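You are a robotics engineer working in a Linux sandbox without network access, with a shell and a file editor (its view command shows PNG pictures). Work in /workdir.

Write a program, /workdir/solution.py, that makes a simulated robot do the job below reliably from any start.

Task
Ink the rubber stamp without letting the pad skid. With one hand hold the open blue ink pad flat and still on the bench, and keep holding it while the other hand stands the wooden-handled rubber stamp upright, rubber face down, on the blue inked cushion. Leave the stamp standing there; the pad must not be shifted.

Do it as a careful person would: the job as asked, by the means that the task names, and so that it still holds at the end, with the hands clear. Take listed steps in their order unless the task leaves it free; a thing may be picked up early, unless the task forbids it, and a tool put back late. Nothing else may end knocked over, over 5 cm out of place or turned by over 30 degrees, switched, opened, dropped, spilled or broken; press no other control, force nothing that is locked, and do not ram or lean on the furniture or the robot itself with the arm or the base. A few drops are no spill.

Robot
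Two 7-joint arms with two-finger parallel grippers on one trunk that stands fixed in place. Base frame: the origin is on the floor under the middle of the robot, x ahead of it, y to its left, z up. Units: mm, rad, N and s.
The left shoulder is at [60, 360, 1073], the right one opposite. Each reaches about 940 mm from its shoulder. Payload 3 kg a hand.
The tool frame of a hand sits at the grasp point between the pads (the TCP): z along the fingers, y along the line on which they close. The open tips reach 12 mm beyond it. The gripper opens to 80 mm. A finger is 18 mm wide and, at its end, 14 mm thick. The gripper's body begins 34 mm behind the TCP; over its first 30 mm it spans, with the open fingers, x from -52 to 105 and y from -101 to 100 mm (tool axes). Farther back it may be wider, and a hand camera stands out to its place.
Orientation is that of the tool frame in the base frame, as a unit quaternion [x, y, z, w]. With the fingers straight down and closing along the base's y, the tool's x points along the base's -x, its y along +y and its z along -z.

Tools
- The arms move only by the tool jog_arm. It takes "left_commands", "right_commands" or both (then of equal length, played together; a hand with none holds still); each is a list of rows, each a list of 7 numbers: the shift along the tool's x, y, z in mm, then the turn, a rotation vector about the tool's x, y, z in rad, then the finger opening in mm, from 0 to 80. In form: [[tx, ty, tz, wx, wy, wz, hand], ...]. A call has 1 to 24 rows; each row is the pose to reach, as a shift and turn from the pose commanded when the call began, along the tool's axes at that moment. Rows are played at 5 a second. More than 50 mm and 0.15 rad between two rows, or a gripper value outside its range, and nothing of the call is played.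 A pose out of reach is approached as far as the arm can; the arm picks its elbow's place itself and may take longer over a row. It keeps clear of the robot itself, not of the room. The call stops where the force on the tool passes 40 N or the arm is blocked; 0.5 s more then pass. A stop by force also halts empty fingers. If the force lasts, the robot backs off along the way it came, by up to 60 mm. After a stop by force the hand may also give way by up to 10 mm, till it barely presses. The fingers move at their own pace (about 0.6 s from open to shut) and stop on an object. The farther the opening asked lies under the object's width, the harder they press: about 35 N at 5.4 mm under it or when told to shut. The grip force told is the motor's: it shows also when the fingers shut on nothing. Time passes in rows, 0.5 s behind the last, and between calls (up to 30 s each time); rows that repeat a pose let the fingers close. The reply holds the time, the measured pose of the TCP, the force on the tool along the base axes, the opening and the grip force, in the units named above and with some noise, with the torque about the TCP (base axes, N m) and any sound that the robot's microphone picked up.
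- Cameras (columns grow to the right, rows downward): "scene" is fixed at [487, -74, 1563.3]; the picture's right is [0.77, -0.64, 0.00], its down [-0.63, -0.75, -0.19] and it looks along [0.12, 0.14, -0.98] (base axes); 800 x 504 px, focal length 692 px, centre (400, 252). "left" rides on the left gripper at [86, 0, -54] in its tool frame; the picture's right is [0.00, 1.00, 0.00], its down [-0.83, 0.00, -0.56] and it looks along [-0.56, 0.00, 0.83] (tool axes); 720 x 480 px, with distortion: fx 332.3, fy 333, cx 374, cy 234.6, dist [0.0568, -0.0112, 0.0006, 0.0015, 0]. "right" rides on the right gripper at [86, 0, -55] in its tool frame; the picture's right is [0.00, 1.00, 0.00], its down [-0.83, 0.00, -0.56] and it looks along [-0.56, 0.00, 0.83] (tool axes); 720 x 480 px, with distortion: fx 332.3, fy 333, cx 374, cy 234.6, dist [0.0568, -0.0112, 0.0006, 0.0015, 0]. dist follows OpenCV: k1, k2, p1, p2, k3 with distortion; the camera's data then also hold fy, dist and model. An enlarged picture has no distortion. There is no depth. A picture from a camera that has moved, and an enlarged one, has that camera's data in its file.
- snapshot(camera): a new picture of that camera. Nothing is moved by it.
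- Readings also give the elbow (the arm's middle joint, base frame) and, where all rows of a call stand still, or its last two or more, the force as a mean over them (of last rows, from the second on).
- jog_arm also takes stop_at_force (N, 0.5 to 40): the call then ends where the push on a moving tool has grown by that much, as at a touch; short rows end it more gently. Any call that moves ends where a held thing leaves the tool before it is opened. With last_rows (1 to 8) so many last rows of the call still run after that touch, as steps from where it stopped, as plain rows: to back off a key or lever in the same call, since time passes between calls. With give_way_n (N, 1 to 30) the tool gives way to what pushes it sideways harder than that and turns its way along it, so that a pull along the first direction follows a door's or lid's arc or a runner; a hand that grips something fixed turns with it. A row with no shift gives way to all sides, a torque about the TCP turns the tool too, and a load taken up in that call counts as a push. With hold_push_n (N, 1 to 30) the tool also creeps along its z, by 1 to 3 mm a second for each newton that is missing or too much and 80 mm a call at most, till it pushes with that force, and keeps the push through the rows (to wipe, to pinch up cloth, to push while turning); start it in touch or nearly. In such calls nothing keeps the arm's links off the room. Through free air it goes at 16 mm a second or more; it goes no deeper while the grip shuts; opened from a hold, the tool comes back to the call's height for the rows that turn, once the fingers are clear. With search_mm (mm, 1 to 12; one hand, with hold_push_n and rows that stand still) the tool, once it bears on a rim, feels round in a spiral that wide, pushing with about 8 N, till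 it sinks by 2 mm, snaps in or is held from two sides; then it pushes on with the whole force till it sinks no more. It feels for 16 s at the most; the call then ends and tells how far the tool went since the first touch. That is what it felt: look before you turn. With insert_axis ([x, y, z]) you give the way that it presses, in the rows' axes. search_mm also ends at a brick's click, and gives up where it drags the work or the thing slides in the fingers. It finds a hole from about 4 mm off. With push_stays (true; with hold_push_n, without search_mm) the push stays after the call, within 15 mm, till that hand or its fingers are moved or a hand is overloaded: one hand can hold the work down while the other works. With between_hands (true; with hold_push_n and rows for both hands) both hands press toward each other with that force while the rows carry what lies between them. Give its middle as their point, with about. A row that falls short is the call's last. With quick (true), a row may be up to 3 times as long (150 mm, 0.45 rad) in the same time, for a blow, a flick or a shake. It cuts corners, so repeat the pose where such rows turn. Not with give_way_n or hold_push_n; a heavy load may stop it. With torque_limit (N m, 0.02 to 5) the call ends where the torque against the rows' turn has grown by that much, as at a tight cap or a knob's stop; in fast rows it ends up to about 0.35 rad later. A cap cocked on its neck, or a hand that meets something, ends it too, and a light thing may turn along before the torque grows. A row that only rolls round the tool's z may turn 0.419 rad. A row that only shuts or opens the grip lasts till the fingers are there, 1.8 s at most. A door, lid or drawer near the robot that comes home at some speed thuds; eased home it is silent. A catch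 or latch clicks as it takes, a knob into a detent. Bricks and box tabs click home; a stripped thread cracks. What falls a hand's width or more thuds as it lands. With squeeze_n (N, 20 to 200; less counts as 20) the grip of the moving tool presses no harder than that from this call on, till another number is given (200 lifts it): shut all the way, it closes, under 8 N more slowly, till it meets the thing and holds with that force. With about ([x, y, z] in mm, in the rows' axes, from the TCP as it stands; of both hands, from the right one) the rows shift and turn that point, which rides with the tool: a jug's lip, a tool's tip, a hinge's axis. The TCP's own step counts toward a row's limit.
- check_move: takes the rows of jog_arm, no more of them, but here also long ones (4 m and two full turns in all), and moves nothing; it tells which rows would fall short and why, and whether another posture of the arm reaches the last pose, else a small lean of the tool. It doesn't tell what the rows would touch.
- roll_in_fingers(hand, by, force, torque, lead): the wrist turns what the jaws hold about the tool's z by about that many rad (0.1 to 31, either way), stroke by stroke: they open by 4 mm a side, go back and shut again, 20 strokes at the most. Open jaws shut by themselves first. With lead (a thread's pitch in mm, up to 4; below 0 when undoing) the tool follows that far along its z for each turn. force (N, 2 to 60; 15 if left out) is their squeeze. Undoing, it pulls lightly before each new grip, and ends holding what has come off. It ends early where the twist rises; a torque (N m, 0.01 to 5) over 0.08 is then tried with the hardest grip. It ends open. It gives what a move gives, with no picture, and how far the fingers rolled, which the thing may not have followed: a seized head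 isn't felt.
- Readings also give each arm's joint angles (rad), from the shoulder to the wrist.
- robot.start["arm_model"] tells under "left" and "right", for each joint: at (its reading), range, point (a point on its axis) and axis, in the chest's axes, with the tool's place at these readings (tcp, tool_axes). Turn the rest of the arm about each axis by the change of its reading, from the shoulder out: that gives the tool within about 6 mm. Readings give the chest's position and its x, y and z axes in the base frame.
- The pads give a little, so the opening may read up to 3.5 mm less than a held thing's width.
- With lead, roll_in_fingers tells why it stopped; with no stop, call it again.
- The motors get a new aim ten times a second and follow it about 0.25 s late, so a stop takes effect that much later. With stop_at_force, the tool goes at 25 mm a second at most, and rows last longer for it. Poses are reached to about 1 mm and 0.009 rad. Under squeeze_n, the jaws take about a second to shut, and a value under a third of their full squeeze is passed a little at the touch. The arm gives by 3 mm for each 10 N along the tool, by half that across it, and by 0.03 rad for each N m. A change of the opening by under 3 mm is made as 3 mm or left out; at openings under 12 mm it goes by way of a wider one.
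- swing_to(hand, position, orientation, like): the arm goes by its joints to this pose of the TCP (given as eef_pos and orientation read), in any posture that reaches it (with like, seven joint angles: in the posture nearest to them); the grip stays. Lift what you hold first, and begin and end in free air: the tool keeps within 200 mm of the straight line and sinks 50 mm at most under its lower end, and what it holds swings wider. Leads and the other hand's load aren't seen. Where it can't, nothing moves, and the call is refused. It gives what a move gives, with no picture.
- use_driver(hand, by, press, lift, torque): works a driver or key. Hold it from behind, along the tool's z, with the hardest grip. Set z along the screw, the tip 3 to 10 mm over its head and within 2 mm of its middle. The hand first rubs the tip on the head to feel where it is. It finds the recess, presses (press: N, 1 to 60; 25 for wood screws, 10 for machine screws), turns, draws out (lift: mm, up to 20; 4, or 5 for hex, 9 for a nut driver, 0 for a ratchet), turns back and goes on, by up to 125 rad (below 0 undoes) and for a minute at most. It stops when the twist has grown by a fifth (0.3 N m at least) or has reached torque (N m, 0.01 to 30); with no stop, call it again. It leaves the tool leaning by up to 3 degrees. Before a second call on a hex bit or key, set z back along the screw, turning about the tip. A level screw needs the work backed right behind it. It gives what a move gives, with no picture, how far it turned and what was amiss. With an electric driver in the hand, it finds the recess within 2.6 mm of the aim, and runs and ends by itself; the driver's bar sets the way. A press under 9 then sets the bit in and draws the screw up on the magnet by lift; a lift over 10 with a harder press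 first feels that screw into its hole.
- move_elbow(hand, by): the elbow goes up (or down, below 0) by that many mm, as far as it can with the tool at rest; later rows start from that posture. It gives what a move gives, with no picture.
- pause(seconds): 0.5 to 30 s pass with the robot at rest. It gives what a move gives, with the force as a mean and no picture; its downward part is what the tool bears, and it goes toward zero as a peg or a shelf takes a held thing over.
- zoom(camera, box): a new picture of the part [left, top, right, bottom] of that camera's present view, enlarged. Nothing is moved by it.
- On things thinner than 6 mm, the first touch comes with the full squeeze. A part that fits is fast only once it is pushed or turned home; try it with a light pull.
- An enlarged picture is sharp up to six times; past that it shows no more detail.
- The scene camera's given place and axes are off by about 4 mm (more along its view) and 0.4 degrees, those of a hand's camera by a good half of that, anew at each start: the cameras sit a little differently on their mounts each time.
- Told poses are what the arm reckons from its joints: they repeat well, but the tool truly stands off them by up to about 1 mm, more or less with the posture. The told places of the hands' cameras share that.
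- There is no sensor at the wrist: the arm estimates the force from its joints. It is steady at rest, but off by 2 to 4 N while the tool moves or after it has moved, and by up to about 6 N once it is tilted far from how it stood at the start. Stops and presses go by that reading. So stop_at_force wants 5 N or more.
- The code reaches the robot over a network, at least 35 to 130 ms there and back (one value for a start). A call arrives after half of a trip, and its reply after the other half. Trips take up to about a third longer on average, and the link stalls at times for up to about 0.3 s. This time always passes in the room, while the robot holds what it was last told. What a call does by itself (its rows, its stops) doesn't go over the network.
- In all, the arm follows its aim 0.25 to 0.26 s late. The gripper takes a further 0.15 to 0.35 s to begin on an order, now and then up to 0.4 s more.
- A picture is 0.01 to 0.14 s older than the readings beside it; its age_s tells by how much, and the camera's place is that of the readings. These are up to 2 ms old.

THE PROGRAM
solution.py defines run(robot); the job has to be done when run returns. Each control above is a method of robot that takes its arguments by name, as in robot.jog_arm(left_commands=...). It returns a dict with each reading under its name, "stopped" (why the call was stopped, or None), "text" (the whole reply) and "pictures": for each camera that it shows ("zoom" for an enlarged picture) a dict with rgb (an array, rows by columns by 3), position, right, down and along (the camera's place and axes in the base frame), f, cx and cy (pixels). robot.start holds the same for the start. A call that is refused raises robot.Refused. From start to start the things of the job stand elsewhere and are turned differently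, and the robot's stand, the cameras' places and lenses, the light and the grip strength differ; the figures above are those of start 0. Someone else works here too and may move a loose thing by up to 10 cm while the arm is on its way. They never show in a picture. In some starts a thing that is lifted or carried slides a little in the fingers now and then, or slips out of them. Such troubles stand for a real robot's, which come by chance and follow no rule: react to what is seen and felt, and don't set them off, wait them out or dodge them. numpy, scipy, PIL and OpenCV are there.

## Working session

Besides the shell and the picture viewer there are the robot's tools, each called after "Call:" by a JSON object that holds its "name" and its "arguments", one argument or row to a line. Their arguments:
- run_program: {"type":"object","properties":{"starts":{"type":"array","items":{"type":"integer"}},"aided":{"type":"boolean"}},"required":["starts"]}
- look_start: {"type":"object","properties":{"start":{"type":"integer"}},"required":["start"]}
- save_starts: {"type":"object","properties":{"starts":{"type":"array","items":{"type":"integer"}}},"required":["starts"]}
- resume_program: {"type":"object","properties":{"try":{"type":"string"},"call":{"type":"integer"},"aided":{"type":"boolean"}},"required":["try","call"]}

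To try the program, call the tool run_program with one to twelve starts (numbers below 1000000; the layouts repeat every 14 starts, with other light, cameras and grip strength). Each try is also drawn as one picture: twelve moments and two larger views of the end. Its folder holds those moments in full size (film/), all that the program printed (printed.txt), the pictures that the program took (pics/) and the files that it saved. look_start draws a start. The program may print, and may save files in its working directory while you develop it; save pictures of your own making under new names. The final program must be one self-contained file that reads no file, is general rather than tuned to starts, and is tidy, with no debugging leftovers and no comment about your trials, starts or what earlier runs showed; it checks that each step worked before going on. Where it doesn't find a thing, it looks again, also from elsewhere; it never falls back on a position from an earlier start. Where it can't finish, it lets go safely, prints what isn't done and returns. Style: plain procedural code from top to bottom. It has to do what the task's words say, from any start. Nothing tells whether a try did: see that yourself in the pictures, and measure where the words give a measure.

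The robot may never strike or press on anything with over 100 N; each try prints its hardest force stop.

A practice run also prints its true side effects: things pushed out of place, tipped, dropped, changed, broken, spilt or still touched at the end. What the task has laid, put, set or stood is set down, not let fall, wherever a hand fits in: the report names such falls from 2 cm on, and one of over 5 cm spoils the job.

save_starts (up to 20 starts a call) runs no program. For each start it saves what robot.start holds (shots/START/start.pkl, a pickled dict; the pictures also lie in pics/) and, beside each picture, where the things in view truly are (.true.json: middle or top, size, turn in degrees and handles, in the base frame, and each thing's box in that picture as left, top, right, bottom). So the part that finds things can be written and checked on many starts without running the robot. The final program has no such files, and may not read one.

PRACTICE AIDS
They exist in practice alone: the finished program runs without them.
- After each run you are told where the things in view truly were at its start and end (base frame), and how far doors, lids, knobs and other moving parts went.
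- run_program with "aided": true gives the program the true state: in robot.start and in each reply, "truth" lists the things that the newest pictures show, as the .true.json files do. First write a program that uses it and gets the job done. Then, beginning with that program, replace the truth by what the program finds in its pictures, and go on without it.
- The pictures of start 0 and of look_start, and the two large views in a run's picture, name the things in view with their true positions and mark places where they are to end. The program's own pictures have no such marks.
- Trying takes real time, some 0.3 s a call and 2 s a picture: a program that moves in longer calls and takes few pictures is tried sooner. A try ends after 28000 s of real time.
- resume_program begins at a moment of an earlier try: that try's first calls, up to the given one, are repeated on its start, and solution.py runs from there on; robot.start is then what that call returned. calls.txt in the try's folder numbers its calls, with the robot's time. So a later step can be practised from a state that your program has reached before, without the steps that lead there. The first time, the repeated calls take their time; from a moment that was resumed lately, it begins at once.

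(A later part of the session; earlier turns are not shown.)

```bash
cd /workdir; ls runs | grep ^065; ls runs/065_*265*; cat runs/065_*265*/printed.txt | tail -60; cat runs/065_*265*/log.txt | tail -100
```

```text
065_start252
065_start253
065_start256
065_start257
065_start258
065_start259
065_start260
065_start262
065_start263
065_start264
065_start265
065_start269
calls.txt
film
film.png
fit01.jpg
fit02.jpg
fit03.jpg
fit04.jpg
fit05.jpg
fit06.jpg
fit07.jpg
fit08.jpg
fit09.jpg
fit10.jpg
fit11.jpg
fit12.jpg
fit13.jpg
fit14.jpg
fit15.jpg
fit16.jpg
fit17.jpg
fit18.jpg
fit19.jpg
fit20.jpg
fit21.jpg
fit22.jpg
fit23.jpg
fit24.jpg
fit25.jpg
fit26.jpg
fit27.jpg
fit28.jpg
fit29.jpg
fit30.jpg
fit31.jpg
fit32.jpg
fit33.jpg
fit34.jpg
fit35.jpg
fit36.jpg
fit37.jpg
fit38.jpg
log.txt
map01.png
map02.png
map03.png
map04.png
pics
printed.txt
solution.py
Setback: test drop
Setback: the stamp isn't between the fingers
Done: the stamp stands on the cushion.
[13] 56.7 r n23 [433.7 -452.4 1050.3] F[-1.0 1.4 -0.7] w79.6 g0.1 q[-1.1 -0.7 0.8 2.6 0.5 1.1 -0.7]    
[14] 58.9 r n0 [430.1 -449.7 1049.9] F[-0.3 -0.9 -0.4] w79.6 g0.0 q[-0.2 -0.5 0.0 2.6 0.0 1.0 -0.2] {'hand': 'right'}   
    fit05 scene blue [734.1 -62.3 719.1] yaw 34 tilt 0.0 c 0.94 moved [-0.2 -0.4  2.4] sight 0.91 err [-0.9  5.7 -0.9] yaw -0.8
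    fit06 left blue [734.3 -78.3 717. ] yaw 34 tilt 0.0 c 0.90 moved [1.  0.2 0.4] sight 0.38 err [ -0.7 -10.3  -3. ] yaw -0.6
    fit07 right blue [734.6 -66.9 717.8] yaw 34 tilt 0.0 c 0.91 moved [-0.8 -1.1  1.1] sight 0.55 err [-0.4  1.1 -2.2] yaw -0.7
[18] 64.9 l n7 [519.7 218.9 1050.4] F[-1.6 -0.1 -0.1] w79.9 g0.1 q[0.2 -0.2 0.1 2.3 0.0 1.0 0.3]    
[19] 66.9 r n7 [520.1 -220.2 1049.5] F[-0.9 -0.3 -1.3] w79.6 g0.0 q[-0.0 -0.2 0.3 2.3 0.1 1.0 0.3]    
    fit08 scene blue [734.1 -62.3 719.1] yaw 34 tilt 0.0 c 0.94 moved [-0.2 -0.4  2.4] sight 0.91 err [-0.9  5.7 -0.9] yaw -0.8
    fit09 left blue [734.3 -78.3 717. ] yaw 34 tilt 0.0 c 0.90 moved [1.  0.2 0.4] sight 0.38 err [ -0.7 -10.3  -3. ] yaw -0.6
    fit10 right blue [734.6 -66.9 717.8] yaw 34 tilt 0.0 c 0.91 moved [-0.8 -1.1  1.1] sight 0.55 err [-0.4  1.1 -2.2] yaw -0.7
    fit11 left blue [738.1 -69.9 716.9] yaw 34 tilt 0.0 c 0.92 moved [-0.3  0.4  0.2] sight 0.58 err [ 3.1 -1.9 -3.1] yaw -0.9
    fit12 right blue [735.1 -67.4 717.3] yaw 34 tilt 0.0 c 0.92 moved [-0.5 -0.4  0.6] sight 0.72 err [ 0.1  0.6 -2.7] yaw -0.7
[22] check: every row is in reach
STATE pad [734. -62. 717.] 34 stamp [759.  44. 733.] tilt 90 carrier None
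PLAN restand right cost 105 pick [93. 22.  0.] set [120. -68.   0.] at [ 780. -180.  717.]
[23] 99.1 l n7 [430.0 450.4 1049.7] F[0.9 -1.9 -1.4] w79.9 g0.2 q[-0.0 -0.5 -0.2 2.6 -0.1 1.0 -0.1]    
[24] 103.5 r n19 [761.8 -29.0 795.3] F[-0.7 0.5 -0.2] w79.6 g0.1 q[0.0 1.1 0.6 1.2 -0.2 0.8 -1.3]    
    fit13 right wood [756.9  33.1 736.8] yaw 1 tilt 80.2 c 0.93 moved [ -1.8 -10.9   4.2] err [-0.6 -0.3 -2.6] yaw 1 true tilt 80
[26] 106.6 r n9 [758.7 -24.7 769.3] F[-0.3 0.7 -1.3] w79.6 g0.1 q[0.2 1.3 0.4 0.8 -0.2 1.2 -1.1] {'stop_at_force': 9}   
    fit14 right wood [757.   32.  737.7] yaw 1 tilt 79.9 c 0.94 moved [ 0.1 -1.1  0.9] err [-0.4 -1.4 -1.5] yaw 1 true tilt 80
[28] 109.2 r n3 [758.9 -24.6 769.4] F[0.6 0.4 -2.0] w39.4 g0.1 q[0.2 1.3 0.4 0.8 -0.2 1.2 -1.1]    
[29] 110.2 r n2 [759.6 -25.3 756.5] F[-1.8 1.4 -1.2] w39.4 g0.1 q[0.2 1.3 0.4 0.8 -0.2 1.2 -1.2] {'stop_at_force': 9}   
[30] 111.8 r n3 [759.6 -25.3 756.7] F[-1.9 1.3 -0.8] w29.9 g28.1 q[0.2 1.3 0.4 0.8 -0.2 1.2 -1.2]    
[31] 113.7 r n6 [760.4 -24.9 803.8] F[-1.8 -1.0 -0.1] w26.9 g28.1 q[0.2 1.2 0.5 0.9 -0.2 1.2 -1.1]    
[32] 116.2 r n8 [774.5 -173.3 803.4] F[-0.3 2.3 -1.2] w0.0 g21.6 q[-0.0 1.2 0.5 0.9 -0.3 1.3 -1.8]  stopped in row 8 (right hand): the held thing left the tool; the commanded   
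Setback: the stamp isn't between the fingers
[33] 117.9 r n6 [774.7 -173.5 929.3] F[-1.5 2.8 -0.2] w0.0 g21.9 q[-0.0 1.0 0.5 0.9 -0.3 1.5 -1.8]    
[34] 122.7 r n21 [430.2 -450.0 1049.5] F[-0.7 1.3 -0.7] w79.9 g0.1 q[-0.6 -0.5 0.3 2.6 0.2 1.0 -0.4]    
[35] 124.0 r n0 [430.3 -450.3 1050.3] F[-1.5 0.0 -1.3] w79.9 g0.0 q[-0.2 -0.5 0.0 2.6 0.0 1.0 -0.2] {'hand': 'right'}   
    fit15 scene blue [ 786.  -182.9  718.2] yaw 48 tilt 0.0 c 0.93 moved [-0.3  0.1  1.6] sight 0.90 err [-1.   5.1 -1.8] yaw -0.8
    fit16 right blue [ 775.7 -204.8  716.7] yaw 139 tilt 0.0 c 0.66 moved [ 2.3 -2.   0. ] sight 0.21 err [-11.3 -16.8  -3.3] yaw -89.6
[39] 132.4 l n7 [519.6 219.8 1050.6] F[-1.3 -0.7 0.8] w79.9 g0.1 q[0.2 -0.2 0.1 2.3 0.0 1.0 0.3]    
[40] 134.5 r n7 [520.7 -218.9 1049.2] F[-0.3 1.1 -1.7] w79.9 g0.0 q[-0.0 -0.2 0.3 2.3 0.1 1.0 0.2]    
    fit17 scene blue [ 786.  -182.9  718.2] yaw 48 tilt 0.0 c 0.93 moved [-0.3  0.1  1.6] sight 0.90 err [-1.   5.1 -1.8] yaw -0.8
    fit18 right blue [ 775.7 -204.8  716.7] yaw 139 tilt 0.0 c 0.66 moved [ 2.3 -2.   0. ] sight 0.21 err [-11.3 -16.8  -3.3] yaw -89.6
    fit19 left blue [ 810.4 -172.   705.9] yaw 140 tilt 0.0 c 0.42 moved [ -3.8  -4.7 -10.8] sight 0.46 err [ 23.4  16.  -14.1] yaw -88.8
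    fit20 left blue [ 776.2 -209.8  706.8] yaw 139 tilt 0.0 c 0.70 moved [ 2.2  2.7 -9.9] sight 0.41 err [-10.8 -21.8 -13.2] yaw 89.7
    fit21 right blue [ 787.6 -187.4  717. ] yaw 48 tilt 0.0 c 0.89 moved [-0.2 -0.1  0.3] sight 0.61 err [ 0.6  0.6 -3. ] yaw -0.5
[43] check: every row is in reach
STATE pad [ 786. -183.  717.] 48 stamp [ 716. -130.  733.] tilt 90 carrier None
PLAN restand right cost 176 pick [156.  10.   0.] set [150. -80.   0.] at [720.  30. 717.]
[44] 166.7 l n7 [429.7 450.3 1049.9] F[-1.8 -1.1 -0.4] w79.9 g0.0 q[-0.0 -0.5 -0.2 2.6 -0.1 1.0 -0.2]    
[45] 172.3 r n24 [758.3 -155.7 865.2] F[-2.7 3.2 -2.0] w79.9 g0.1 q[-0.1 0.9 0.5 1.2 -0.3 1.2 -2.2]    
[46] 173.6 r n3 [776.2 -155.9 795.4] F[-0.9 0.5 -0.5] w79.9 g0.0 q[-0.0 1.1 0.4 1.0 -0.3 1.2 -2.4]    
    fit22 right wood [ 720.9 -139.2  736.1] yaw 66 tilt 75.9 c 0.91 moved [ 5.3 -9.1  3.4] err [ 2.7 -1.1 -0.4] yaw 0 true tilt 78
[48] 176.5 r n6 [773.1 -161.3 773.2] F[-3.3 0.2 -0.7] w79.9 g0.1 q[0.0 1.0 0.3 1.3 -0.5 0.8 -2.2] {'stop_at_force': 9}   
    fit23 right wood [ 722.1 -139.8  736.5] yaw 66 tilt 73.5 c 0.96 moved [ 1.2 -0.6  0.4] err [ 3.4 -1.7  1.6] yaw 0 true tilt 78
[50] 178.8 r n3 [773.0 -161.1 773.0] F[-3.3 0.2 -0.8] w39.8 g0.0 q[0.0 1.0 0.3 1.3 -0.5 0.8 -2.2]    
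[51] 180.1 r n2 [772.8 -161.6 753.7] F[-2.5 -0.4 -2.4] w39.8 g0.0 q[0.0 1.0 0.3 1.3 -0.5 0.8 -2.2] {'stop_at_force': 9}   
[52] 181.7 r n3 [772.8 -161.9 753.7] F[-2.5 -0.7 -2.3] w29.9 g27.9 q[0.0 1.0 0.3 1.4 -0.5 0.8 -2.2]    
[53] 183.4 r n6 [772.7 -162.3 798.8] F[-0.8 0.7 -3.1] w29.9 g27.8 q[0.0 1.0 0.3 1.4 -0.5 0.8 -2.2]    
[54] 186.3 r n10 [719.5 30.2 798.7] F[-1.3 2.8 -1.3] w29.9 g27.3 q[0.3 1.1 0.3 1.2 -0.5 0.9 -1.8]    
[55] 189.5 r n13 [719.5 30.8 808.1] F[-2.8 -1.4 -0.9] w29.9 g28.0 q[1.0 1.2 -0.4 1.3 -1.4 1.0 -0.7]    
    fit24 right wood [725.9  31.1 751.9] yaw 63 tilt 5.8 c 0.98 moved [5.5 0.6 1.7] err [-2.1  0.8  6.7] yaw 1 true tilt 5
[57] 191.7 r n5 [719.3 29.8 805.8] F[-2.1 -0.3 -0.7] w29.9 g28.4 q[1.0 1.1 -0.3 1.3 -1.3 1.1 -0.9]    
    fit25 right wood [720.8  31.8 750.7] yaw 60 tilt 2.0 c 0.99 moved [1.1 2.1 1.4] err [-1.3  0.9  8.6] yaw 2 true tilt 4
[59] 194.6 r n14 [719.1 30.2 785.1] F[-0.8 -1.4 1.0] w29.9 g28.2 q[1.0 1.2 -0.3 1.2 -1.3 1.1 -0.9] {'stop_at_force': 5} stopped in row 9 (right hand): the force on the tool changed by as much as   
[60] 195.8 r n14 [719.0 30.4 784.9] F[-1.5 -0.8 1.0] w29.9 g27.6 q[1.0 1.2 -0.3 1.2 -1.3 1.1 -0.9] {'stop_at_force': 5} stopped in row 3 (right hand): the force on the tool changed by as much as   
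[61] 197.4 r n3 [719.1 30.4 784.9] F[-1.3 -0.8 0.0] w55.8 g0.1 q[1.0 1.2 -0.3 1.2 -1.3 1.1 -0.9]    
[62] 199.2 r n6 [718.6 29.0 908.9] F[-4.4 0.0 -1.2] w55.8 g0.0 q[1.0 0.9 -0.3 1.4 -1.3 1.1 -1.0]    
[63] 204.5 r n24 [531.6 -281.1 999.5] F[-2.6 2.3 -0.6] w79.9 g0.1 q[0.6 0.1 -0.3 2.1 -0.2 1.3 -0.6]    
[64] 207.7 r n13 [430.2 -450.6 1050.5] F[-2.6 2.1 -1.1] w79.9 g0.0 q[0.3 -0.6 -0.5 2.6 -0.3 1.1 -0.0]    
[65] 209.3 r n0 [429.5 -450.3 1049.9] F[-1.2 1.9 0.4] w79.9 g0.0 q[-0.2 -0.5 0.0 2.6 0.0 1.0 -0.2] {'hand': 'right'}   
    fit26 scene blue [ 786.1 -182.8  718. ] yaw 48 tilt 0.0 c 0.95 moved [-0.2  0.1  1.4] sight 0.98 err [-0.9  5.2 -2. ] yaw -0.8
    fit27 right blue [ 763.6 -197.5  725.4] yaw 90 tilt 0.0 c 0.61 moved [ 4.9 -0.4  8.8] sight 0.32 err [-23.4  -9.5   5.4] yaw 41.0
[69] check: every row is in reach
STATE pad [ 786. -183.  717.] 48 stamp [719.  34. 717.] tilt 0 carrier None
PLAN right cost 117 pick [102.  20.  -0.] set [93. 20. -0.] hold [-42.  24.   0.] [33. 91. 18.] goal [ 0.  0. 14.] aside [ -60. -104.    0.] bench 716.7
[70] 244.4 r n20 [723.1 17.8 837.5] F[-1.4 1.7 0.1] w79.9 g0.1 q[0.2 1.0 0.4 1.3 0.1 0.8 -1.4]    
    fit28 right wood [719.4  31.6 717.4] yaw 59 tilt 0.0 c 0.94 moved [-0.1 -2.2  0.8] err [ 0.4  0.6 -2.6] yaw 1 true tilt 0
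[72] 247.8 r n7 [719.1 30.3 777.0] F[-1.2 0.8 -0.8] w79.9 g0.2 q[0.2 1.1 0.3 1.2 0.0 0.8 -1.4] {'stop_at_force': 9}   
    fit29 right wood [719.1  32.4 716.5] yaw 58 tilt 0.0 c 0.92 moved [-0.3  0.8 -0.9] err [ 0.1  1.4 -3.5] yaw 0 true tilt 0
[74] 248.9 r n1 [720.3 31.2 777.3] F[-1.0 0.5 -0.9] w79.9 g0.1 q[0.2 1.1 0.4 1.2 0.1 0.8 -1.4] {'stop_at_force': 9}   
[75] 250.7 r n3 [720.3 31.2 777.3] F[-1.1 0.5 -0.7] w29.9 g28.0 q[0.2 1.1 0.4 1.2 0.1 0.8 -1.4]    
[76] 252.8 r n8 [774.5 31.7 809.7] F[-2.2 0.7 -2.0] w29.9 g27.9 q[0.3 1.3 0.3 0.7 0.0 1.1 -1.4]    
[77] 256.8 r n17 [726.6 -287.8 810.9] F[-3.0 1.3 -0.9] w29.9 g28.2 q[-0.3 0.8 0.3 1.7 0.2 0.7 -1.8]    
[78] 262.0 l n19 [741.0 -97.2 859.8] F[-0.6 -0.3 -0.2] w79.9 g0.1 q[0.5 1.0 0.2 1.3 -0.1 0.5 -0.1]    
    fit30 left blue [ 787.3 -187.6  719.1] yaw 49 tilt 0.0 c 0.96 moved [ 1.3 -4.8  2.6] sight 0.59 err [ 0.3  0.4 -0.9] yaw 0.1
[80] 263.8 l n3 [739.8 -103.7 779.6] F[-0.6 -1.6 -0.1] w79.9 g0.0 q[0.5 1.1 0.1 1.2 -0.1 0.4 -0.1]    
    fit31 left blue [ 791.2 -192.   718.5] yaw 48 tilt 0.0 c 0.91 moved [ 3.9 -4.4  2. ] sight 0.31 err [ 4.2 -4.  -1.5] yaw -0.7
[82] 266.0 l n3 [739.7 -103.9 779.9] F[-2.4 -3.2 1.1] w0.0 g21.0 q[0.5 1.1 0.1 1.2 -0.1 0.4 -0.1]    
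    fit32 right blue [ 787.1 -188.7  716.8] yaw 49 tilt 0.0 c 0.93 moved [-4.1  3.2  0.3] sight 0.41 err [ 0.1 -0.7 -3.2] yaw 0.1
[85] 267.6 l n3 [745.2 -107.1 756.0] F[-1.5 -0.8 1.4] w0.0 g21.3 q[0.5 1.2 0.1 1.1 -0.1 0.4 -0.1]    
[86] 270.3 l n14 [746.0 -107.2 738.5] F[-3.1 -1.0 0.2] w0.0 g21.4 q[0.5 1.3 0.1 1.0 -0.1 0.4 -0.1] {'stop_at_force': 5} stopped in row 11 (left hand): the force on the tool changed by as much as   
[87] 272.5 l n8 [746.1 -107.4 738.3] F[-4.1 0.7 8.2] w0.0 g21.1 q[0.5 1.3 0.1 1.0 -0.1 0.4 -0.1] {'hold_push_n': 8, 'push_stays': True}   
    fit33 right wood [ 723.3 -286.8  751.8] yaw 47 tilt 3.5 c 0.91 moved [-1.7  0.1  1.5] err [ 0.4 -0.8 -2.2] yaw -1 true tilt 6
    fit34 right blue [ 788.6 -188.3  716.2] yaw 49 tilt 0.0 c 0.94 moved [ 1.5  0.4 -0.2] sight 0.39 err [ 0.6  0.7 -3.8] yaw -0.2
[90] 276.2 r n9 [791.6 -189.3 808.4] F[-1.5 -1.0 -2.7] w29.9 g28.0 q[-0.1 1.0 0.3 1.3 0.1 0.9 -1.6]   | other [746.4, -107.9, 738.2] F[-3.3, -0.3, 8.1] press 8 
    fit35 right wood [ 787.2 -186.4  748.7] yaw 45 tilt 5.2 c 0.88 moved [-1.2  1.9 -0.3] err [ 0.1 -0.4 -3.5] yaw -4 true tilt 5
    fit36 right blue [ 789.2 -190.3  716.6] yaw 49 tilt 0.0 c 0.87 moved [ 0.6 -2.   0.1] sight 0.58 err [ 1.2 -1.3 -3.4] yaw 0.2
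[93] 278.5 r n2 [793.6 -193.4 809.2] F[-0.9 -1.1 -1.9] w29.9 g28.2 q[-0.1 1.0 0.3 1.3 0.1 0.9 -1.6]   | other [746.5, -107.8, 738.2] F[-4.0, -0.6, 8.3] press 8 
[94] 281.0 r n14 [793.4 -193.1 792.3] F[-1.9 -0.5 -0.7] w29.9 g28.0 q[-0.1 1.0 0.3 1.3 0.1 0.9 -1.6] {'stop_at_force': 5} stopped in row 10 (right hand): the force on the tool changed by as much as | other [746.6, -107.8, 738.2] F[-3.2, -1.3, 7.9] press 8 
[95] 282.6 r n3 [793.2 -193.1 792.5] F[-1.9 -0.3 -1.0] w55.8 g0.0 q[-0.1 1.0 0.3 1.3 0.1 0.9 -1.6]   | other [746.6, -107.8, 738.2] F[-3.3, -1.0, 8.1] press 8 
[96] 285.5 r n12 [727.7 -301.7 899.6] F[-1.4 1.7 -1.4] w55.8 g0.1 q[-0.3 0.6 0.4 1.7 0.2 0.9 -1.8]   | other [746.7, -107.8, 738.2] F[-3.3, -0.6, 8.0] press 8 
[97] 289.5 r n17 [431.4 -451.4 1050.9] F[-2.1 0.0 -1.7] w79.9 g0.2 q[-0.5 -0.5 0.2 2.6 0.1 1.0 -0.3]   | other [746.7, -107.6, 738.2] F[-2.4, -0.6, 6.6] press 8 
[98] 291.3 l n6 [745.5 -106.5 856.6] F[0.7 -2.6 -0.1] w0.0 g21.0 q[0.5 1.0 0.2 1.2 -0.1 0.5 -0.1]    
[99] 296.4 l n19 [431.0 450.1 1048.6] F[0.2 -2.1 1.3] w79.9 g0.0 q[-0.1 -0.5 -0.2 2.6 -0.1 1.0 -0.2]    
    fit37 scene blue [ 786.9 -183.5  716.1] yaw 48 tilt 0.0 c 0.85 moved [-2.3  6.8 -0.4] sight 0.72 err [-1.1  5.5 -3.9] yaw -0.5
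    fit38 scene wood [ 789.3 -184.2  730.1] yaw 46 tilt 0.0 c 0.89 moved [ 2.4 -0.6  0. ] err [-0.7  5.8 -3.9] yaw 0 true tilt 0
Done: the stamp stands on the cushion.
```

View /workdir/runs/065_start265/film.png

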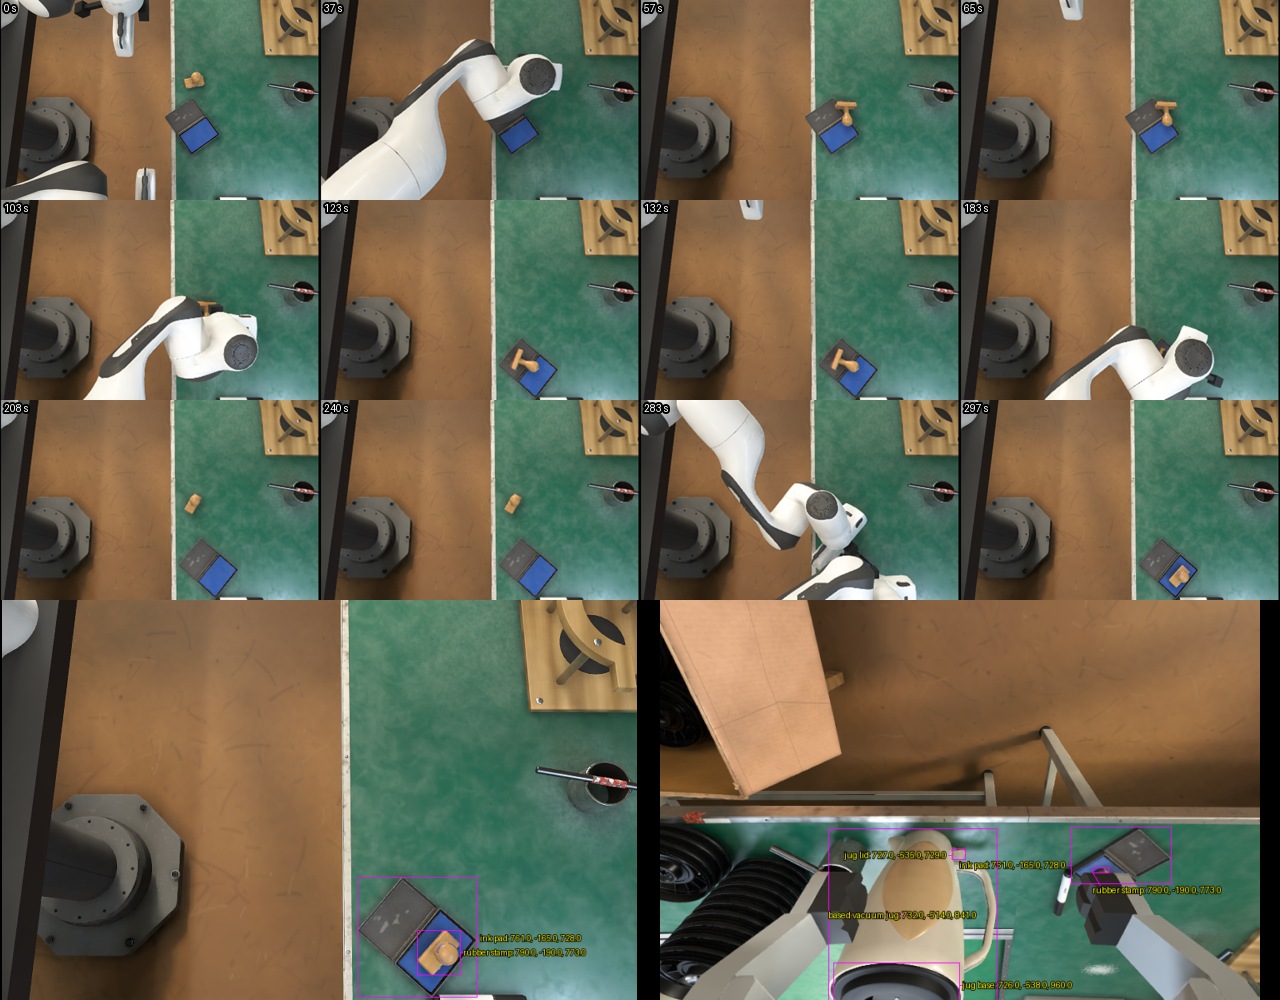

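```bash
cd /workdir; head -30 runs/065_*265*/log.txt; ls runs/065_start265/pics runs/065_start265/film; sed -n 1,40p runs/065_start265/calls.txt | cut -c1-220
```

```text
    fit01  blue [734.2 -62.2 718.8] yaw 34 tilt 0.0 c 0.95 moved [-0.2 -0.2  1.6] sight 0.98 err [-0.8  5.8 -1.2] yaw 0.1
    fit02  blue [735.5 -66.8 716.4] yaw 34 tilt 0.0 c 0.95 moved [-1.  -0.9  1.2] sight 0.66 err [ 0.5  1.2 -3.6] yaw 0.3
[1] check: every row is in reach
STATE pad [734. -62. 718.] 34 stamp [726. 112. 718.] tilt 0 carrier None
PLAN right cost 60 pick [86. 20.  0.] set [109.  20.   0.] hold [-41.  15.   0.] [32. 89. 17.] goal [ 0.  0. 14.] aside [  60. -104.    0.] bench 717.6
[2] 32.4 l n9 [429.6 450.5 1049.8] F[0.8 -1.8 1.9] w79.9 g0.1 q[-0.0 -0.5 -0.2 2.6 -0.1 1.0 -0.1]    
[3] 36.7 r n18 [724.4 95.0 838.6] F[-0.3 2.2 -0.3] w79.9 g0.0 q[0.3 1.1 0.5 1.1 -0.2 0.8 -0.9]    
    fit03 right wood [725.3 103.4 717.9] yaw 10 tilt 0.0 c 0.93 moved [-0.3 -8.3  0.3] err [ 0.3 -0.6 -2.1] yaw -1 true tilt 0
[5] 40.1 r n7 [725.1 102.7 777.9] F[0.8 -1.2 -1.3] w79.9 g0.0 q[0.3 1.2 0.4 1.0 -0.2 0.7 -0.9] {'stop_at_force': 9}   
    fit04 right wood [725.4 104.1 716.7] yaw 11 tilt 0.0 c 0.88 moved [ 0.2  0.7 -1.3] err [ 0.4  0.1 -3.3] yaw 0 true tilt 0
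[7] 41.3 r n1 [725.3 102.7 777.5] F[-0.6 -1.8 -1.1] w79.9 g0.0 q[0.3 1.2 0.4 1.0 -0.2 0.8 -1.0] {'stop_at_force': 9}   
[8] 43.1 r n3 [725.3 102.8 777.5] F[-0.6 -1.8 -1.0] w29.9 g28.3 q[0.3 1.2 0.4 1.0 -0.2 0.8 -1.0]    
[9] 44.5 r n4 [725.4 102.9 810.9] F[-1.1 -0.4 -2.8] w30.3 g27.8 q[0.3 1.2 0.5 1.1 -0.2 0.8 -1.0]    
[10] 48.2 r n16 [753.2 -7.9 809.4] F[-3.1 -0.5 1.0] w30.3 g28.3 q[-0.1 1.4 0.8 0.9 0.1 1.1 -1.5]    
[11] 49.8 r n3 [753.3 -7.8 809.4] F[-2.9 -0.6 1.4] w79.6 g0.0 q[-0.1 1.4 0.8 0.9 0.1 1.1 -1.5]    
Setback: test drop
[12] 51.6 r n6 [753.1 -8.1 933.6] F[-0.2 0.3 -1.8] w79.6 g0.2 q[-0.2 1.2 0.8 1.1 0.2 1.2 -1.4]    
[13] 56.7 r n23 [433.7 -452.4 1050.3] F[-1.0 1.4 -0.7] w79.6 g0.1 q[-1.1 -0.7 0.8 2.6 0.5 1.1 -0.7]    
[14] 58.9 r n0 [430.1 -449.7 1049.9] F[-0.3 -0.9 -0.4] w79.6 g0.0 q[-0.2 -0.5 0.0 2.6 0.0 1.0 -0.2] {'hand': 'right'}   
    fit05 scene blue [734.1 -62.3 719.1] yaw 34 tilt 0.0 c 0.94 moved [-0.2 -0.4  2.4] sight 0.91 err [-0.9  5.7 -0.9] yaw -0.8
    fit06 left blue [734.3 -78.3 717. ] yaw 34 tilt 0.0 c 0.90 moved [1.  0.2 0.4] sight 0.38 err [ -0.7 -10.3  -3. ] yaw -0.6
    fit07 right blue [734.6 -66.9 717.8] yaw 34 tilt 0.0 c 0.91 moved [-0.8 -1.1  1.1] sight 0.55 err [-0.4  1.1 -2.2] yaw -0.7
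[18] 64.9 l n7 [519.7 218.9 1050.4] F[-1.6 -0.1 -0.1] w79.9 g0.1 q[0.2 -0.2 0.1 2.3 0.0 1.0 0.3]    
[19] 66.9 r n7 [520.1 -220.2 1049.5] F[-0.9 -0.3 -1.3] w79.6 g0.0 q[-0.0 -0.2 0.3 2.3 0.1 1.0 0.3]    
    fit08 scene blue [734.1 -62.3 719.1] yaw 34 tilt 0.0 c 0.94 moved [-0.2 -0.4  2.4] sight 0.91 err [-0.9  5.7 -0.9] yaw -0.8
    fit09 left blue [734.3 -78.3 717. ] yaw 34 tilt 0.0 c 0.90 moved [1.  0.2 0.4] sight 0.38 err [ -0.7 -10.3  -3. ] yaw -0.6
    fit10 right blue [734.6 -66.9 717.8] yaw 34 tilt 0.0 c 0.91 moved [-0.8 -1.1  1.1] sight 0.55 err [-0.4  1.1 -2.2] yaw -0.7
    fit11 left blue [738.1 -69.9 716.9] yaw 34 tilt 0.0 c 0.92 moved [-0.3  0.4  0.2] sight 0.58 err [ 3.1 -1.9 -3.1] yaw -0.9
    fit12 right blue [735.1 -67.4 717.3] yaw 34 tilt 0.0 c 0.92 moved [-0.5 -0.4  0.6] sight 0.72 err [ 0.1  0.6 -2.7] yaw -0.7
[22] check: every row is in reach
runs/065_start265/film:
00_0s.png
01_37s.png
02_57s.png
03_65s.png
04_103s.png
05_123s.png
06_132s.png
07_183s.png
08_208s.png
09_240s.png
10_283s.png
11_297s.png

runs/065_start265/pics:
000_left.json
000_left.png
000_right.json
000_right.png
000_scene.json
000_scene.png
006_right.json
006_right.png
008_right.json
008_right.png
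020_scene.json
020_scene.png
021_left.json
021_left.png
022_right.json
022_right.png
026_left.json
026_left.png
027_right.json
027_right.png
033_right.json
033_right.png
035_right.json
035_right.png
047_scene.json
047_scene.png
048_left.json
048_left.png
049_right.json
049_right.png
053_left.json
053_left.png
054_right.json
054_right.png
061_right.json
061_right.png
063_right.json
063_right.png
071_right.json
071_right.png
073_right.json
073_right.png
083_scene.json
083_scene.png
084_left.json
084_left.png
085_right.json
085_right.png
089_right.json
089_right.png
091_right.json
091_right.png
098_left.json
098_left.png
100_left.json
100_left.png
102_left.json
102_left.png
103_right.json
103_right.png
108_right.json
108_right.png
109_right.json
109_right.png
111_right.json
111_right.png
112_right.json
112_right.png
121_scene.json
121_scene.png
122_left.json
122_left.png
123_right.json
123_right.png
1 30.0 s check_move
2 32.4 s jog_arm
3 36.7 s jog_arm
4 36.8 s snapshot
5 40.1 s jog_arm
6 40.2 s snapshot
7 41.3 s jog_arm
8 43.1 s jog_arm
9 44.5 s jog_arm
10 48.2 s jog_arm
11 49.8 s jog_arm
12 51.6 s jog_arm
13 56.7 s jog_arm
14 58.9 s swing_to
15 58.9 s snapshot
16 59.0 s snapshot
17 59.1 s snapshot
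18 64.9 s jog_arm
19 66.9 s jog_arm
20 66.9 s snapshot
21 67.0 s snapshot
22 97.1 s check_move
23 99.1 s jog_arm
24 103.5 s jog_arm
25 103.5 s snapshot
26 106.6 s jog_arm
27 106.7 s snapshot
28 109.2 s jog_arm
29 110.2 s jog_arm
30 111.8 s jog_arm
31 113.7 s jog_arm
32 116.2 s jog_arm
33 117.9 s jog_arm
34 122.7 s jog_arm
35 124.0 s swing_to
36 124.1 s snapshot
37 124.2 s snapshot
38 124.3 s snapshot
39 132.4 s jog_arm
40 134.5 s jog_arm
```

```bash
cd /workdir; sed -n 1,420p dev/sol.py
```

```text
"""Hold the open ink pad down with one hand and stand the rubber stamp on its cushion with the other.

Lengths are in mm, angles in rad, forces in N. A pose is a pair (position, rotation matrix).
"""
import cv2
import numpy as np
from scipy import ndimage
from scipy.optimize import minimize
from scipy.spatial import cKDTree
from scipy.spatial.distance import cdist
from scipy.spatial.transform import Rotation

UP = np.array([0.0, 0.0, 1.0])
HANDS = ("left", "right")
CIRCLE = np.radians(np.arange(0, 360, 15))

# The pad's frame lies on the bench under the cushion's middle: x along the hinge, y toward the lid.
CUSHION_HALF = np.array([50.6, 31.5])
CUSHION_TOP = 14.0
PAD_HALF = np.array([55.0, 72.0])
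LID_MIDDLE = 72.0
LID_FLOOR = 4.0
CUSHION_SHAPE = dict(colour="blue", labels=[],
                     parts=[np.array([[*CUSHION_HALF * (i, j), CUSHION_TOP] for i in (-1, 1) for j in (-1, 1)])])

# The stamp's frame lies in the middle of its rubber face: x along the block, z up the handle.
KNOB = np.array([0.0, 0.0, 62.0])
KNOB_WIDTH = 32.0
FACE = np.array([[29 * i, 14 * j, 0] for i in (-1, 1) for j in (-1, 1)])
BLOCK = np.array([[x * i, y * j, z] for i in (-1, 1) for j in (-1, 1) for x, y, z in
                  [(29, 14, 3), (30.6, 14, 4), (29, 15.6, 4), (30.6, 14, 16), (29, 15.6, 16), (29, 14, 18)]])
NECK, PEAR = (np.array([[r * np.cos(a), r * np.sin(a), z] for z, r in profile for a in np.arange(16) * np.pi / 8])
              for profile in ([(17, 8.5), (35, 7.3)],
                              [(35, 7.3), (54, 14.6), (61, 15.5), (67, 14.7), (72, 12.3), (75.6, 7.8), (77.5, 2)]))
STAMP_SHAPE = dict(colour="wood", parts=[BLOCK, NECK, PEAR],
                   labels=[np.array([[x, y, z] for x in (-27, 27) for z in (6, 17)]) for y in (-15.6, 15.6)])

CELL = 5.0
GRID_X, GRID_Y = np.arange(300, 1200, CELL), np.arange(-750, 750, CELL)


# ---------------------------------------------------------------- geometry

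def turn(axis, angle):
    return Rotation.from_euler(axis, angle).as_matrix()


def yaw_of(rot):
    return np.arctan2(rot[..., 1, 0], rot[..., 0, 0])


def tilt_of(rot):
    return np.arccos(np.clip(rot[2, 2], -1, 1))


def angle_between(a, b):
    return Rotation.from_matrix(a.T @ b).magnitude()


def to_base(pose, points):
    return pose[0] + np.asarray(points) @ pose[1].T


def to_local(pose, points):
    return (np.asarray(points) - pose[0]) @ pose[1]


def compose(a, b):
    return to_base(a, b[0]), a[1] @ b[1]


def inverse(pose):
    return -pose[0] @ pose[1], pose[1].T


def shifted(pose, by):
    return pose[0] + by, pose[1]


def level_with(pose, other_pose):
    return np.append(pose[0][:2], other_pose[0][2]), pose[1]


def over_pad(pad, points, margin):
    return np.all(np.abs(to_local(pad, points)[..., :2] - [0, LID_MIDDLE / 2]) < PAD_HALF + margin, -1)


def combinations(*choices):
    """Every way to take one of each of the choices, as one array for each."""
    picks = np.indices([len(choice) for choice in choices]).reshape(len(choices), -1)
    return [np.asarray(choice)[pick] for choice, pick in zip(choices, picks)]


# ---------------------------------------------------------------- seeing

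def ramp(value, low, high):
    return np.clip((value - low) / (high - low), 0, 1)


def read_view(picture, robot_balls):
    """A picture with maps of how wooden, ink blue, bench green and grey each pixel is, and if the robot hides it."""
    r, g, b = cv2.split(cv2.GaussianBlur(picture["rgb"].astype(np.float32), (0, 0), 0.7))
    total = r + g + b + 30
    warmth = (r - (g + b) / 2) / total
    wood = ramp(warmth, 0.02, 0.08) * ramp(cv2.dilate(warmth, np.ones((5, 5))), 0.055, 0.085)
    blue = ramp((b - g) / total, 0.05, 0.085)
    green = ramp((g - r) / total, 0.01, 0.04) * (1 - blue)
    grey = (1 - wood) * (1 - blue) * (1 - green)
    blue *= ramp((b - g) / (cv2.dilate(b - g, np.ones((7, 7))).clip(1)), 0.2, 0.7)

    rows, columns = np.mgrid[2:r.shape[0]:4, 2:r.shape[1]:4]
    sight = rays(picture, np.dstack([columns, rows]))
    centres, radii = robot_balls[:, :3] - picture["position"], 1.1 * robot_balls[:, 3] + 1
    tangents = np.sum(centres ** 2, 1) - radii ** 2
    ahead = tangents > 45 ** 2
    hidden = sight @ centres[ahead].T > np.outer(np.linalg.norm(sight, axis=1), np.sqrt(tangents[ahead]))
    clear = cv2.resize(np.float32(~hidden.any(1)).reshape(rows.shape), r.shape[::-1])
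    clear[[0, -1]] = clear[:, [0, -1]] = 0
    return dict(picture, wood=wood, blue=blue, green=green, grey=grey, clear=clear)


def project(view, points):
    """Pixels of points in the base frame; what lies behind the camera lands far off the picture."""
    ray = np.asarray(points) - view["position"]
    depth = np.maximum(ray @ view["along"], 1e-3)
    x, y = np.clip(ray @ view["right"] / depth, -2, 2), np.clip(ray @ view["down"] / depth, -2, 2)
    k1, k2, p1, p2, k3 = view.get("dist", np.zeros(5))
    r2 = x * x + y * y
    gain = 1 + r2 * (k1 + r2 * (k2 + r2 * k3))
    x, y = (x * gain + 2 * p1 * x * y + p2 * (r2 + 2 * x * x),
            y * gain + 2 * p2 * x * y + p1 * (r2 + 2 * y * y))
    return np.stack([view["f"] * x + view["cx"], view.get("fy", view["f"]) * y + view["cy"]], -1)


def rays(view, pixels):
    lens = np.array([[view["f"], 0, view["cx"]], [0, view.get("fy", view["f"]), view["cy"]], [0, 0, 1]])
    flat = cv2.undistortPoints(np.asarray(pixels, float).reshape(-1, 1, 2), lens,
                               np.asarray(view.get("dist", np.zeros(5)), float))[:, 0]
    return view["along"] + flat @ np.array([view["right"], view["down"]])


def sample(view, image, points):
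    """The image's values where the points show, nan outside the picture."""
    u, v = np.moveaxis(project(view, points), -1, 0)
    return ndimage.map_coordinates(image, [v, u], order=1, cval=np.nan)


def fit_shape(view, shape, pose, free, about=np.zeros(3), size=110, must_show=1.0):
    """Move a shape's outline onto the patch of its colour, starting at pose.

    free holds the first search step for x, y, z and for turns about the base's axes (0: fixed).
    Returns the pose and its contrast: 1 where all inside has the colour and nothing around has.
    Labels don't count, nor do hidden parts, as long as the share must_show is in sight.
    """
    pieces = shape["parts"] + shape["labels"]
    points, cuts = np.vstack(pieces) - about, np.cumsum([len(piece) for piece in pieces])[:-1]
    pivot, free = to_base(pose, about), np.array(free, float)
    pixels = project(view, to_base(pose, points + about))
    scale = size / max(np.ptp(pixels, axis=0).max(), 1)
    corner = (pixels.min(0) + pixels.max(0)) / 2 - size / scale
    warp = np.column_stack([scale * np.eye(2), -scale * corner])
    tint, clear, wood = (cv2.warpAffine(view[key], warp, (2 * size, 2 * size))
                         for key in (shape["colour"], "clear", "wood"))
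    patch = np.dstack([tint, np.maximum(tint, clear * (1 - wood))])
    brush = cv2.getStructuringElement(cv2.MORPH_ELLIPSE, (size // 14 * 2 + 1,) * 2)

    def posed(steps):
        change = np.zeros(6)
        change[free > 0] = steps * free[free > 0]
        return pivot + change[:3], Rotation.from_rotvec(change[3:]).as_matrix() @ pose[1]

    def contrast(steps):
        mask = np.zeros(tint.shape, np.uint8)
        for k, piece in enumerate(np.split((project(view, to_base(posed(steps), points)) - corner) * scale, cuts)):
            hull = cv2.convexHull(np.int32((piece - 0.5 * np.sign(piece - piece.mean(0))) * 16))
            cv2.fillConvexPoly(mask, hull, 2 if k < len(shape["parts"]) else 1, cv2.LINE_8, 4)
        within, around = cv2.mean(patch, mask // 2), cv2.mean(patch, cv2.dilate(mask, brush) * (mask == 0))
        return within[0] / max(within[1], must_show) - around[0] / max(around[1], must_show)

    steps = np.zeros(np.count_nonzero(free))
    for reach in (1.0, -0.4) if len(steps) else ():
        simplex = np.vstack([steps, steps + reach * np.eye(len(steps))])
        steps = minimize(lambda s: 0.003 * s @ s - contrast(s), steps, method="Nelder-Mead", options=dict(
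            initial_simplex=simplex, xatol=0.04, fatol=0.002, maxfev=60 * len(steps))).x
    position, rot = posed(steps)
    return (position - rot @ about, rot), contrast(steps)


def lid_greyness(view, pad):
    spots = [[x, LID_MIDDLE + y, LID_FLOOR] for x in range(-45, 46, 9) for y in range(-10, 27, 6)]
    return np.nan_to_num(sample(view, view["grey"], to_base(pad, spots)), nan=0.5).mean()


def find_pad(view, last_seen):
    """The pad's pose from its blue cushion and the grey lid beside it, or None.

    The pose last_seen gives the bench's height, and the lid's side where the lid is hidden.
    While it is None, the cushion has to show whole: its size then tells its distance.
    """
    patches = cv2.morphologyEx(np.uint8(view["blue"] > 0.5), cv2.MORPH_OPEN, np.ones((3, 3)))
    best, best_contrast = None, 0.7
    for outline in cv2.findContours(patches, cv2.RETR_EXTERNAL, cv2.CHAIN_APPROX_SIMPLE)[0]:
        sight, cut_off = rays(view, outline), view["clear"][outline[..., 1], outline[..., 0]].min() < 0.5
        if cv2.contourArea(outline) < 250 or sight[:, 2].max() > -0.15 or (cut_off and not last_seen):
            continue
        middle, sides, angle = cv2.minAreaRect(np.float32(sight[:, :2] / -sight[:, 2:]))
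        drop = np.sqrt(4 * CUSHION_HALF.prod() / (sides[0] * sides[1]))
        if last_seen:
            drop = view["position"][2] - last_seen[0][2] - CUSHION_TOP
        guess = (view["position"] + drop * np.array([*middle, -1]) - CUSHION_TOP * UP,
                 turn("z", np.radians(angle + (90 if sides[1] > sides[0] else 0))))
        pad, contrast = fit_shape(view, CUSHION_SHAPE, guess, [3, 3, 6, 0, 0, 0.05], size=200,
                                  must_show=0.6 if last_seen else 1.0)
        flipped = pad[0], pad[1] @ turn("z", np.pi)
        lead = lid_greyness(view, pad) - lid_greyness(view, flipped)
        if last_seen and np.linalg.norm(pad[0] - last_seen[0]) < 110:
            lead += 0.4 * pad[1][:, 1] @ last_seen[1][:, 1]
        if contrast > best_contrast and abs(lead) > 0.25:
            best, best_contrast = (pad if lead > 0 else flipped), contrast
    return best


def grid(heights):
    """Points over the whole reach of the arms, by x, y and height."""
    return np.stack(np.meshgrid(GRID_X, GRID_Y, heights, indexing="ij"), -1)


def grid_value(table, points):
    points = np.asarray(points)
    index = [(points[..., 0] - GRID_X[0]) / CELL, (points[..., 1] - GRID_Y[0]) / CELL]
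    return ndimage.map_coordinates(table, np.reshape(index, (2, -1)), order=1).reshape(points.shape[:-1])


def map_bench(views, bench):
    """For each cell of the grid, how far it lies inside the bench top, and inside its bare green parts."""
    cells = grid([bench])[:, :, 0]
    green = np.any([sample(view, view["green"], cells) > 0.9 for view in views], 0)
    labels, count = ndimage.label(ndimage.binary_opening(green, np.ones((5, 5))))
    top = np.zeros(green.shape, np.uint8)
    if count:
        largest = labels == 1 + np.argmax(np.bincount(labels.ravel())[1:])
        cv2.fillConvexPoly(top, cv2.convexHull(cv2.findNonZero(np.uint8(largest))), 1)
    inside = ndimage.distance_transform_edt(top) - ndimage.distance_transform_edt(1 - top)
    return CELL * inside, CELL * ndimage.distance_transform_edt(green & (top > 0))


def match_stamp(view, stamp):
    return fit_shape(view, STAMP_SHAPE, stamp, [6, 6, 0, 0, 0, 0.25], KNOB / 2, size=70)


def list_stamps(view, bench, inside, pad):
    """Poses in which the stamp, standing or lying, fits a wooden patch on the bench or on the pad's tray."""
    cells = grid([bench + 15])[:, :, 0]
    wood = np.nan_to_num(sample(view, view["wood"], cells)) * (inside > 0)
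    spot = ndimage.gaussian_filter(wood, 13 / CELL) - ndimage.gaussian_filter(wood, 45 / CELL)
    peaks = (spot == ndimage.maximum_filter(spot, 11)) & (spot > 0.2)
    standing = [(0.0, turn("z", yaw)) for yaw in CIRCLE[:12:2]]
    lying = [[(lift, turn("z", yaw) @ fallen) for yaw in CIRCLE[::2]]
             for lift, fallen in ((16.0, turn("x", np.pi / 2)), (30.0, turn("y", 1.84)))]
    matches = []
    for cell in cells[peaks][np.argsort(-spot[peaks])[:8]]:
        sight = cell - view["position"]
        for ways in (standing, *lying):
            guesses = []
            for lift, rot in ways:
                for middle in np.outer([12, 30, 52], rot[:, 2]):
                    low, high = (cell + sight * (bench + ground + lift + middle[2] - cell[2]) / sight[2] - middle
                                 for ground in (0, CUSHION_TOP))
                    on_tray = np.all(np.abs(to_local(pad, high + rot @ KNOB / 3)[:2]) < CUSHION_HALF + 5)
                    guesses.append(fit_shape(view, STAMP_SHAPE, (high if on_tray else low, rot), np.zeros(6), size=50))
            matches += [match_stamp(view, guess[0]) for guess in sorted(guesses, key=lambda guess: -guess[1])[:2]
                        if guess[1] > 0.35]
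    return [stamp for stamp, contrast in matches if contrast > 0.65]


def find_stamp(views, bench, inside, pad):
    """The stamp's pose that all views together bear out best, or None. Off the pad, it has to show more clearly."""
    rated = [(np.linalg.norm([max(match_stamp(other_view, stamp)[1], 0) for other_view in views], 5), stamp)
             for view in views for stamp in list_stamps(view, bench, inside, pad)]
    return max((pair for pair in rated if pair[0] > 0.74 or over_pad(pad, pair[1][0], 40)),
               key=lambda pair: pair[0], default=(0, None))[1]


# ---------------------------------------------------------------- the arms' shape and reach

FINGERS_DOWN = np.diag([-1.0, 1.0, -1.0])
YAW_FROM = {"left": np.radians(-245), "right": np.radians(-115)}

# Balls (x, y, z, radius) that wrap the right hand and one shut finger, in the tool frame. The left is mirrored.
HAND_BALLS = np.array(
    [[0, y, -54, 26] for y in range(-80, 81, 20)]
    + [[0, y, -84, 32 - abs(y) / 13] for y in range(-81, 82, 27)]
    + [[-39, y, z, 17] for y in (-11, 11) for z in (-55, -75)]
    + [[95, 0, -65, 24], [68, 0, -78, 13], [46, 0, -87, 13]]
    + [[0, -70, -130, 29], [0, -45, -132, 32], [0, 60, -110, 17], [0, 88, -106, 19]]
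    + [[0, 0, z, 48] for z in (-135, -165, -200, -235)], float)
FINGER_BALLS = np.array([[0, 7, 3, 13], [0, 13, -13, 14], [0, 19, -27, 15]], float)
ARM_RADII = np.array([58, 62, 60, 56, 56, 68, 70, 72, 75], float)


def tool_rot(yaw, lean=0.0, roll=0.0):
    """Fingers down, turned by yaw; a positive lean tips the hand back over its camera, a roll tips it sideways."""
    return Rotation.from_euler("ZYX", np.stack(np.broadcast_arrays(yaw, -lean, roll), -1)).as_matrix() @ FINGERS_DOWN


def tool_angles(hand, rot):
    """Yaw, lean and roll of a tool; the yaw is counted within the span that this wrist can turn."""
    rot = rot @ FINGERS_DOWN
    yaw = YAW_FROM[hand] + (yaw_of(rot) - YAW_FROM[hand]) % (2 * np.pi)
    return np.array([yaw, np.arcsin(rot[..., 2, 0].clip(-1, 1)), np.arctan2(rot[..., 2, 1], rot[..., 2, 2])])


def between(hand, start, end, shares):
    """Poses on the straight way from start to end, turning the way round that the wrist can."""
    first, last = tool_angles(hand, start[1]), tool_angles(hand, end[1])
    return start[0] + np.outer(shares, end[0] - start[0]), tool_rot(*(first + np.outer(shares, last - first)).T)


def read_arm(start, hand):
    model = {key: np.array(value, float) for key, value in start["arm_model"][hand].items()}
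    chest, axes = np.array(start["chest position"]), np.array(start["chest axes"])
    return dict(hand=hand, at=model["at"], range=model["range"], axis=model["axis"] @ axes,
                point=chest + model["point"] @ axes, tcp=chest + model["tcp"] @ axes,
                tool=(model["tool_axes"] @ axes).T)


def forward(arm, joints):
    """For rows of joint angles: the tool's positions and rotations, and each joint's point and axis."""
    rot, shift = np.tile(np.eye(3), (len(joints), 1, 1)), np.zeros((len(joints), 3))
    points, axes = [], []
    for point, axis, change in zip(arm["point"], arm["axis"], (joints - arm["at"]).T):
        points.append(rot @ point + shift)
        axes.append(rot @ axis)
        rot = rot @ Rotation.from_rotvec(change[:, None] * axis).as_matrix()
        shift = points[-1] - rot @ point
    return rot @ arm["tcp"] + shift, rot @ arm["tool"], np.stack(points, 1), np.stack(axes, 1)


def solve_arm(arm, positions, rots):
    """Joint angles for tool poses, and a cost that grows near the arm's limits (inf: out of reach)."""
    low, high = arm["range"].T + [[0.12], [-0.12]]
    low[3] = 0.62
    sight = positions - arm["point"][0]
    bearing = np.arctan2(sight[:, 1], sight[:, 0])
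    joints = np.tile([0, 0.8, 0, 1.6, 0, 0.7, 0], (len(positions), 1))
    joints[:, 0] = bearing * np.sign(arm["axis"][0, 2])
    joints[:, 6] = (tool_angles(arm["hand"], rots)[0] - bearing) * np.sign(-arm["axis"][0, 2])
    for _ in range(22):
        joints = joints.clip(low, high)
        position, rot, points, axes = forward(arm, joints)
        error = np.hstack([(positions - position) / 300,
                           Rotation.from_matrix(rots @ rot.transpose(0, 2, 1)).as_rotvec()])
        rates = np.concatenate([np.cross(axes, position[:, None] - points) / 300, axes], 2)
        pull = (rates @ error[..., None])[..., 0]
        rates[((joints <= low) & (pull < 0)) | ((joints >= high) & (pull > 0))] = 0
        step = (rates @ np.linalg.solve(rates.transpose(0, 2, 1) @ rates + 0.003 * np.eye(6), error[..., None]))[..., 0]
        joints = joints + step / np.maximum(1, np.abs(step).max(1, keepdims=True) / 0.4)
    joints = joints.clip(low, high)
    room = np.minimum(joints - low, high - joints)
    cost = 25 * ((0.35 - room).clip(0) / 0.35).sum(1) + 3 * np.abs(joints[:, 2])
    return joints, np.where(np.linalg.norm(error, axis=1) < 0.006, cost, np.inf)


def arm_balls(arm, joints, opening):
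    """Balls that wrap the hand, wrist and forearm at rows of joint angles."""
    position, rot, points, axes = forward(arm, joints)
    mirror, finger = np.sign(arm["axis"][0, 2]), FINGER_BALLS + [0, opening / 2, 0, 0]
    hand = np.vstack([HAND_BALLS * [1, mirror, 1, 1], finger, finger * [1, -1, 1, 1]])
    elbow, wrist, side = points[:, 3], points[:, 4], axes[:, 5] * mirror
    back = axes[:, 4] * np.sign(np.sum(axes[:, 4] * (elbow - wrist), 1, keepdims=True))
    links = [(wrist + position - 207 * rot[:, :, 2]) / 2, wrist, wrist + 72 * side,
             *(wrist + 72 * side + length * back for length in (70, 140)),
             *(wrist + length * back for length in (210, 280)), (wrist + 300 * back + elbow) / 2, elbow]
    centres = np.hstack([position[:, None] + hand[:, :3] @ rot.transpose(0, 2, 1), np.stack(links, 1)])
    radii = np.broadcast_to(np.concatenate([hand[:, 3], ARM_RADII]), centres.shape[:2])
    return np.dstack([centres, radii])


def gaps(these, those):
    """The least distance between each set of balls in these and each set in those."""
    flat = those.reshape(-1, 4)
    return np.array([(cdist(balls[:, :3], flat[:, :3]) - balls[:, 3:] - flat[:, 3]).min(0)
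                     .reshape(len(those), -1).min(1) for balls in these])


def stamp_balls(stamp):
    """Balls that wrap the stamp: one set for each of its places."""
    centres = to_base(stamp, [[-18, 0, 9], [0, 0, 9], [18, 0, 9], [0, 0, 36], KNOB]).reshape(-1, 5, 3)
    return np.dstack([centres, np.tile([21, 18, 21, 12, 17], (len(centres), 1))])


def map_clutter(job, views):
    """Points where other things may stand: no camera has yet seen the bench or the floor through them.

    High up, thin parts count only beside tall, thick ones; alone they are the lines of sight to flat things.
    """
    heights = np.arange(12, 260, 16.0)
    cells, votes = grid(job["bench"] + heights)[::2, ::2], 0
    for view in views:
        sight = cells - view["position"]
        landing = cells + sight * (job["bench"] - cells[..., 2:]) / sight[..., 2:].clip(None, -1)
        shows = sample(view, view["clear"], cells) > 0.99
        doubt = np.ones((2 * int(0.007 * view["f"]) + 1,) * 2)
        green = sample(view, cv2.erode(view["green"], doubt), cells) > 0.3
        floor = (grid_value(job["inside"], landing) < 10) & (landing[..., 0] < cells[..., 0])
        job["free"] |= shows & (green | floor & (sample(view, view["wood"], cells) > 0.5))
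        votes += np.int32(shows & (sample(view, view["green"], cells) < 0.3))
    on_bench = ndimage.maximum_filter1d(job["inside"], int(500 / CELL), axis=1)[::2, ::2, None] > 20
    at_stamp = (np.linalg.norm(cells[..., :2] - to_base(job["stamp"], KNOB / 2)[:2], axis=-1) < 60) & (heights < 85)
    job["taken"] |= (votes > 0) & on_bench
    job["taken"] &= ~(job["free"] | at_stamp | over_pad(job["pad"], cells, 20))
    thick = job["taken"].copy()
    for level in np.flatnonzero(heights > 85):
        thick[..., level] = ndimage.binary_opening(thick[..., level - 1] & thick[..., level], np.ones((5, 5)))
    beside_tall = ndimage.maximum_filter(thick[..., heights > 185].any(-1), 17)
    return cKDTree(cells[thick | job["taken"] & (votes > 1) & beside_tall[..., None]])


# ---------------------------------------------------------------- planning
```

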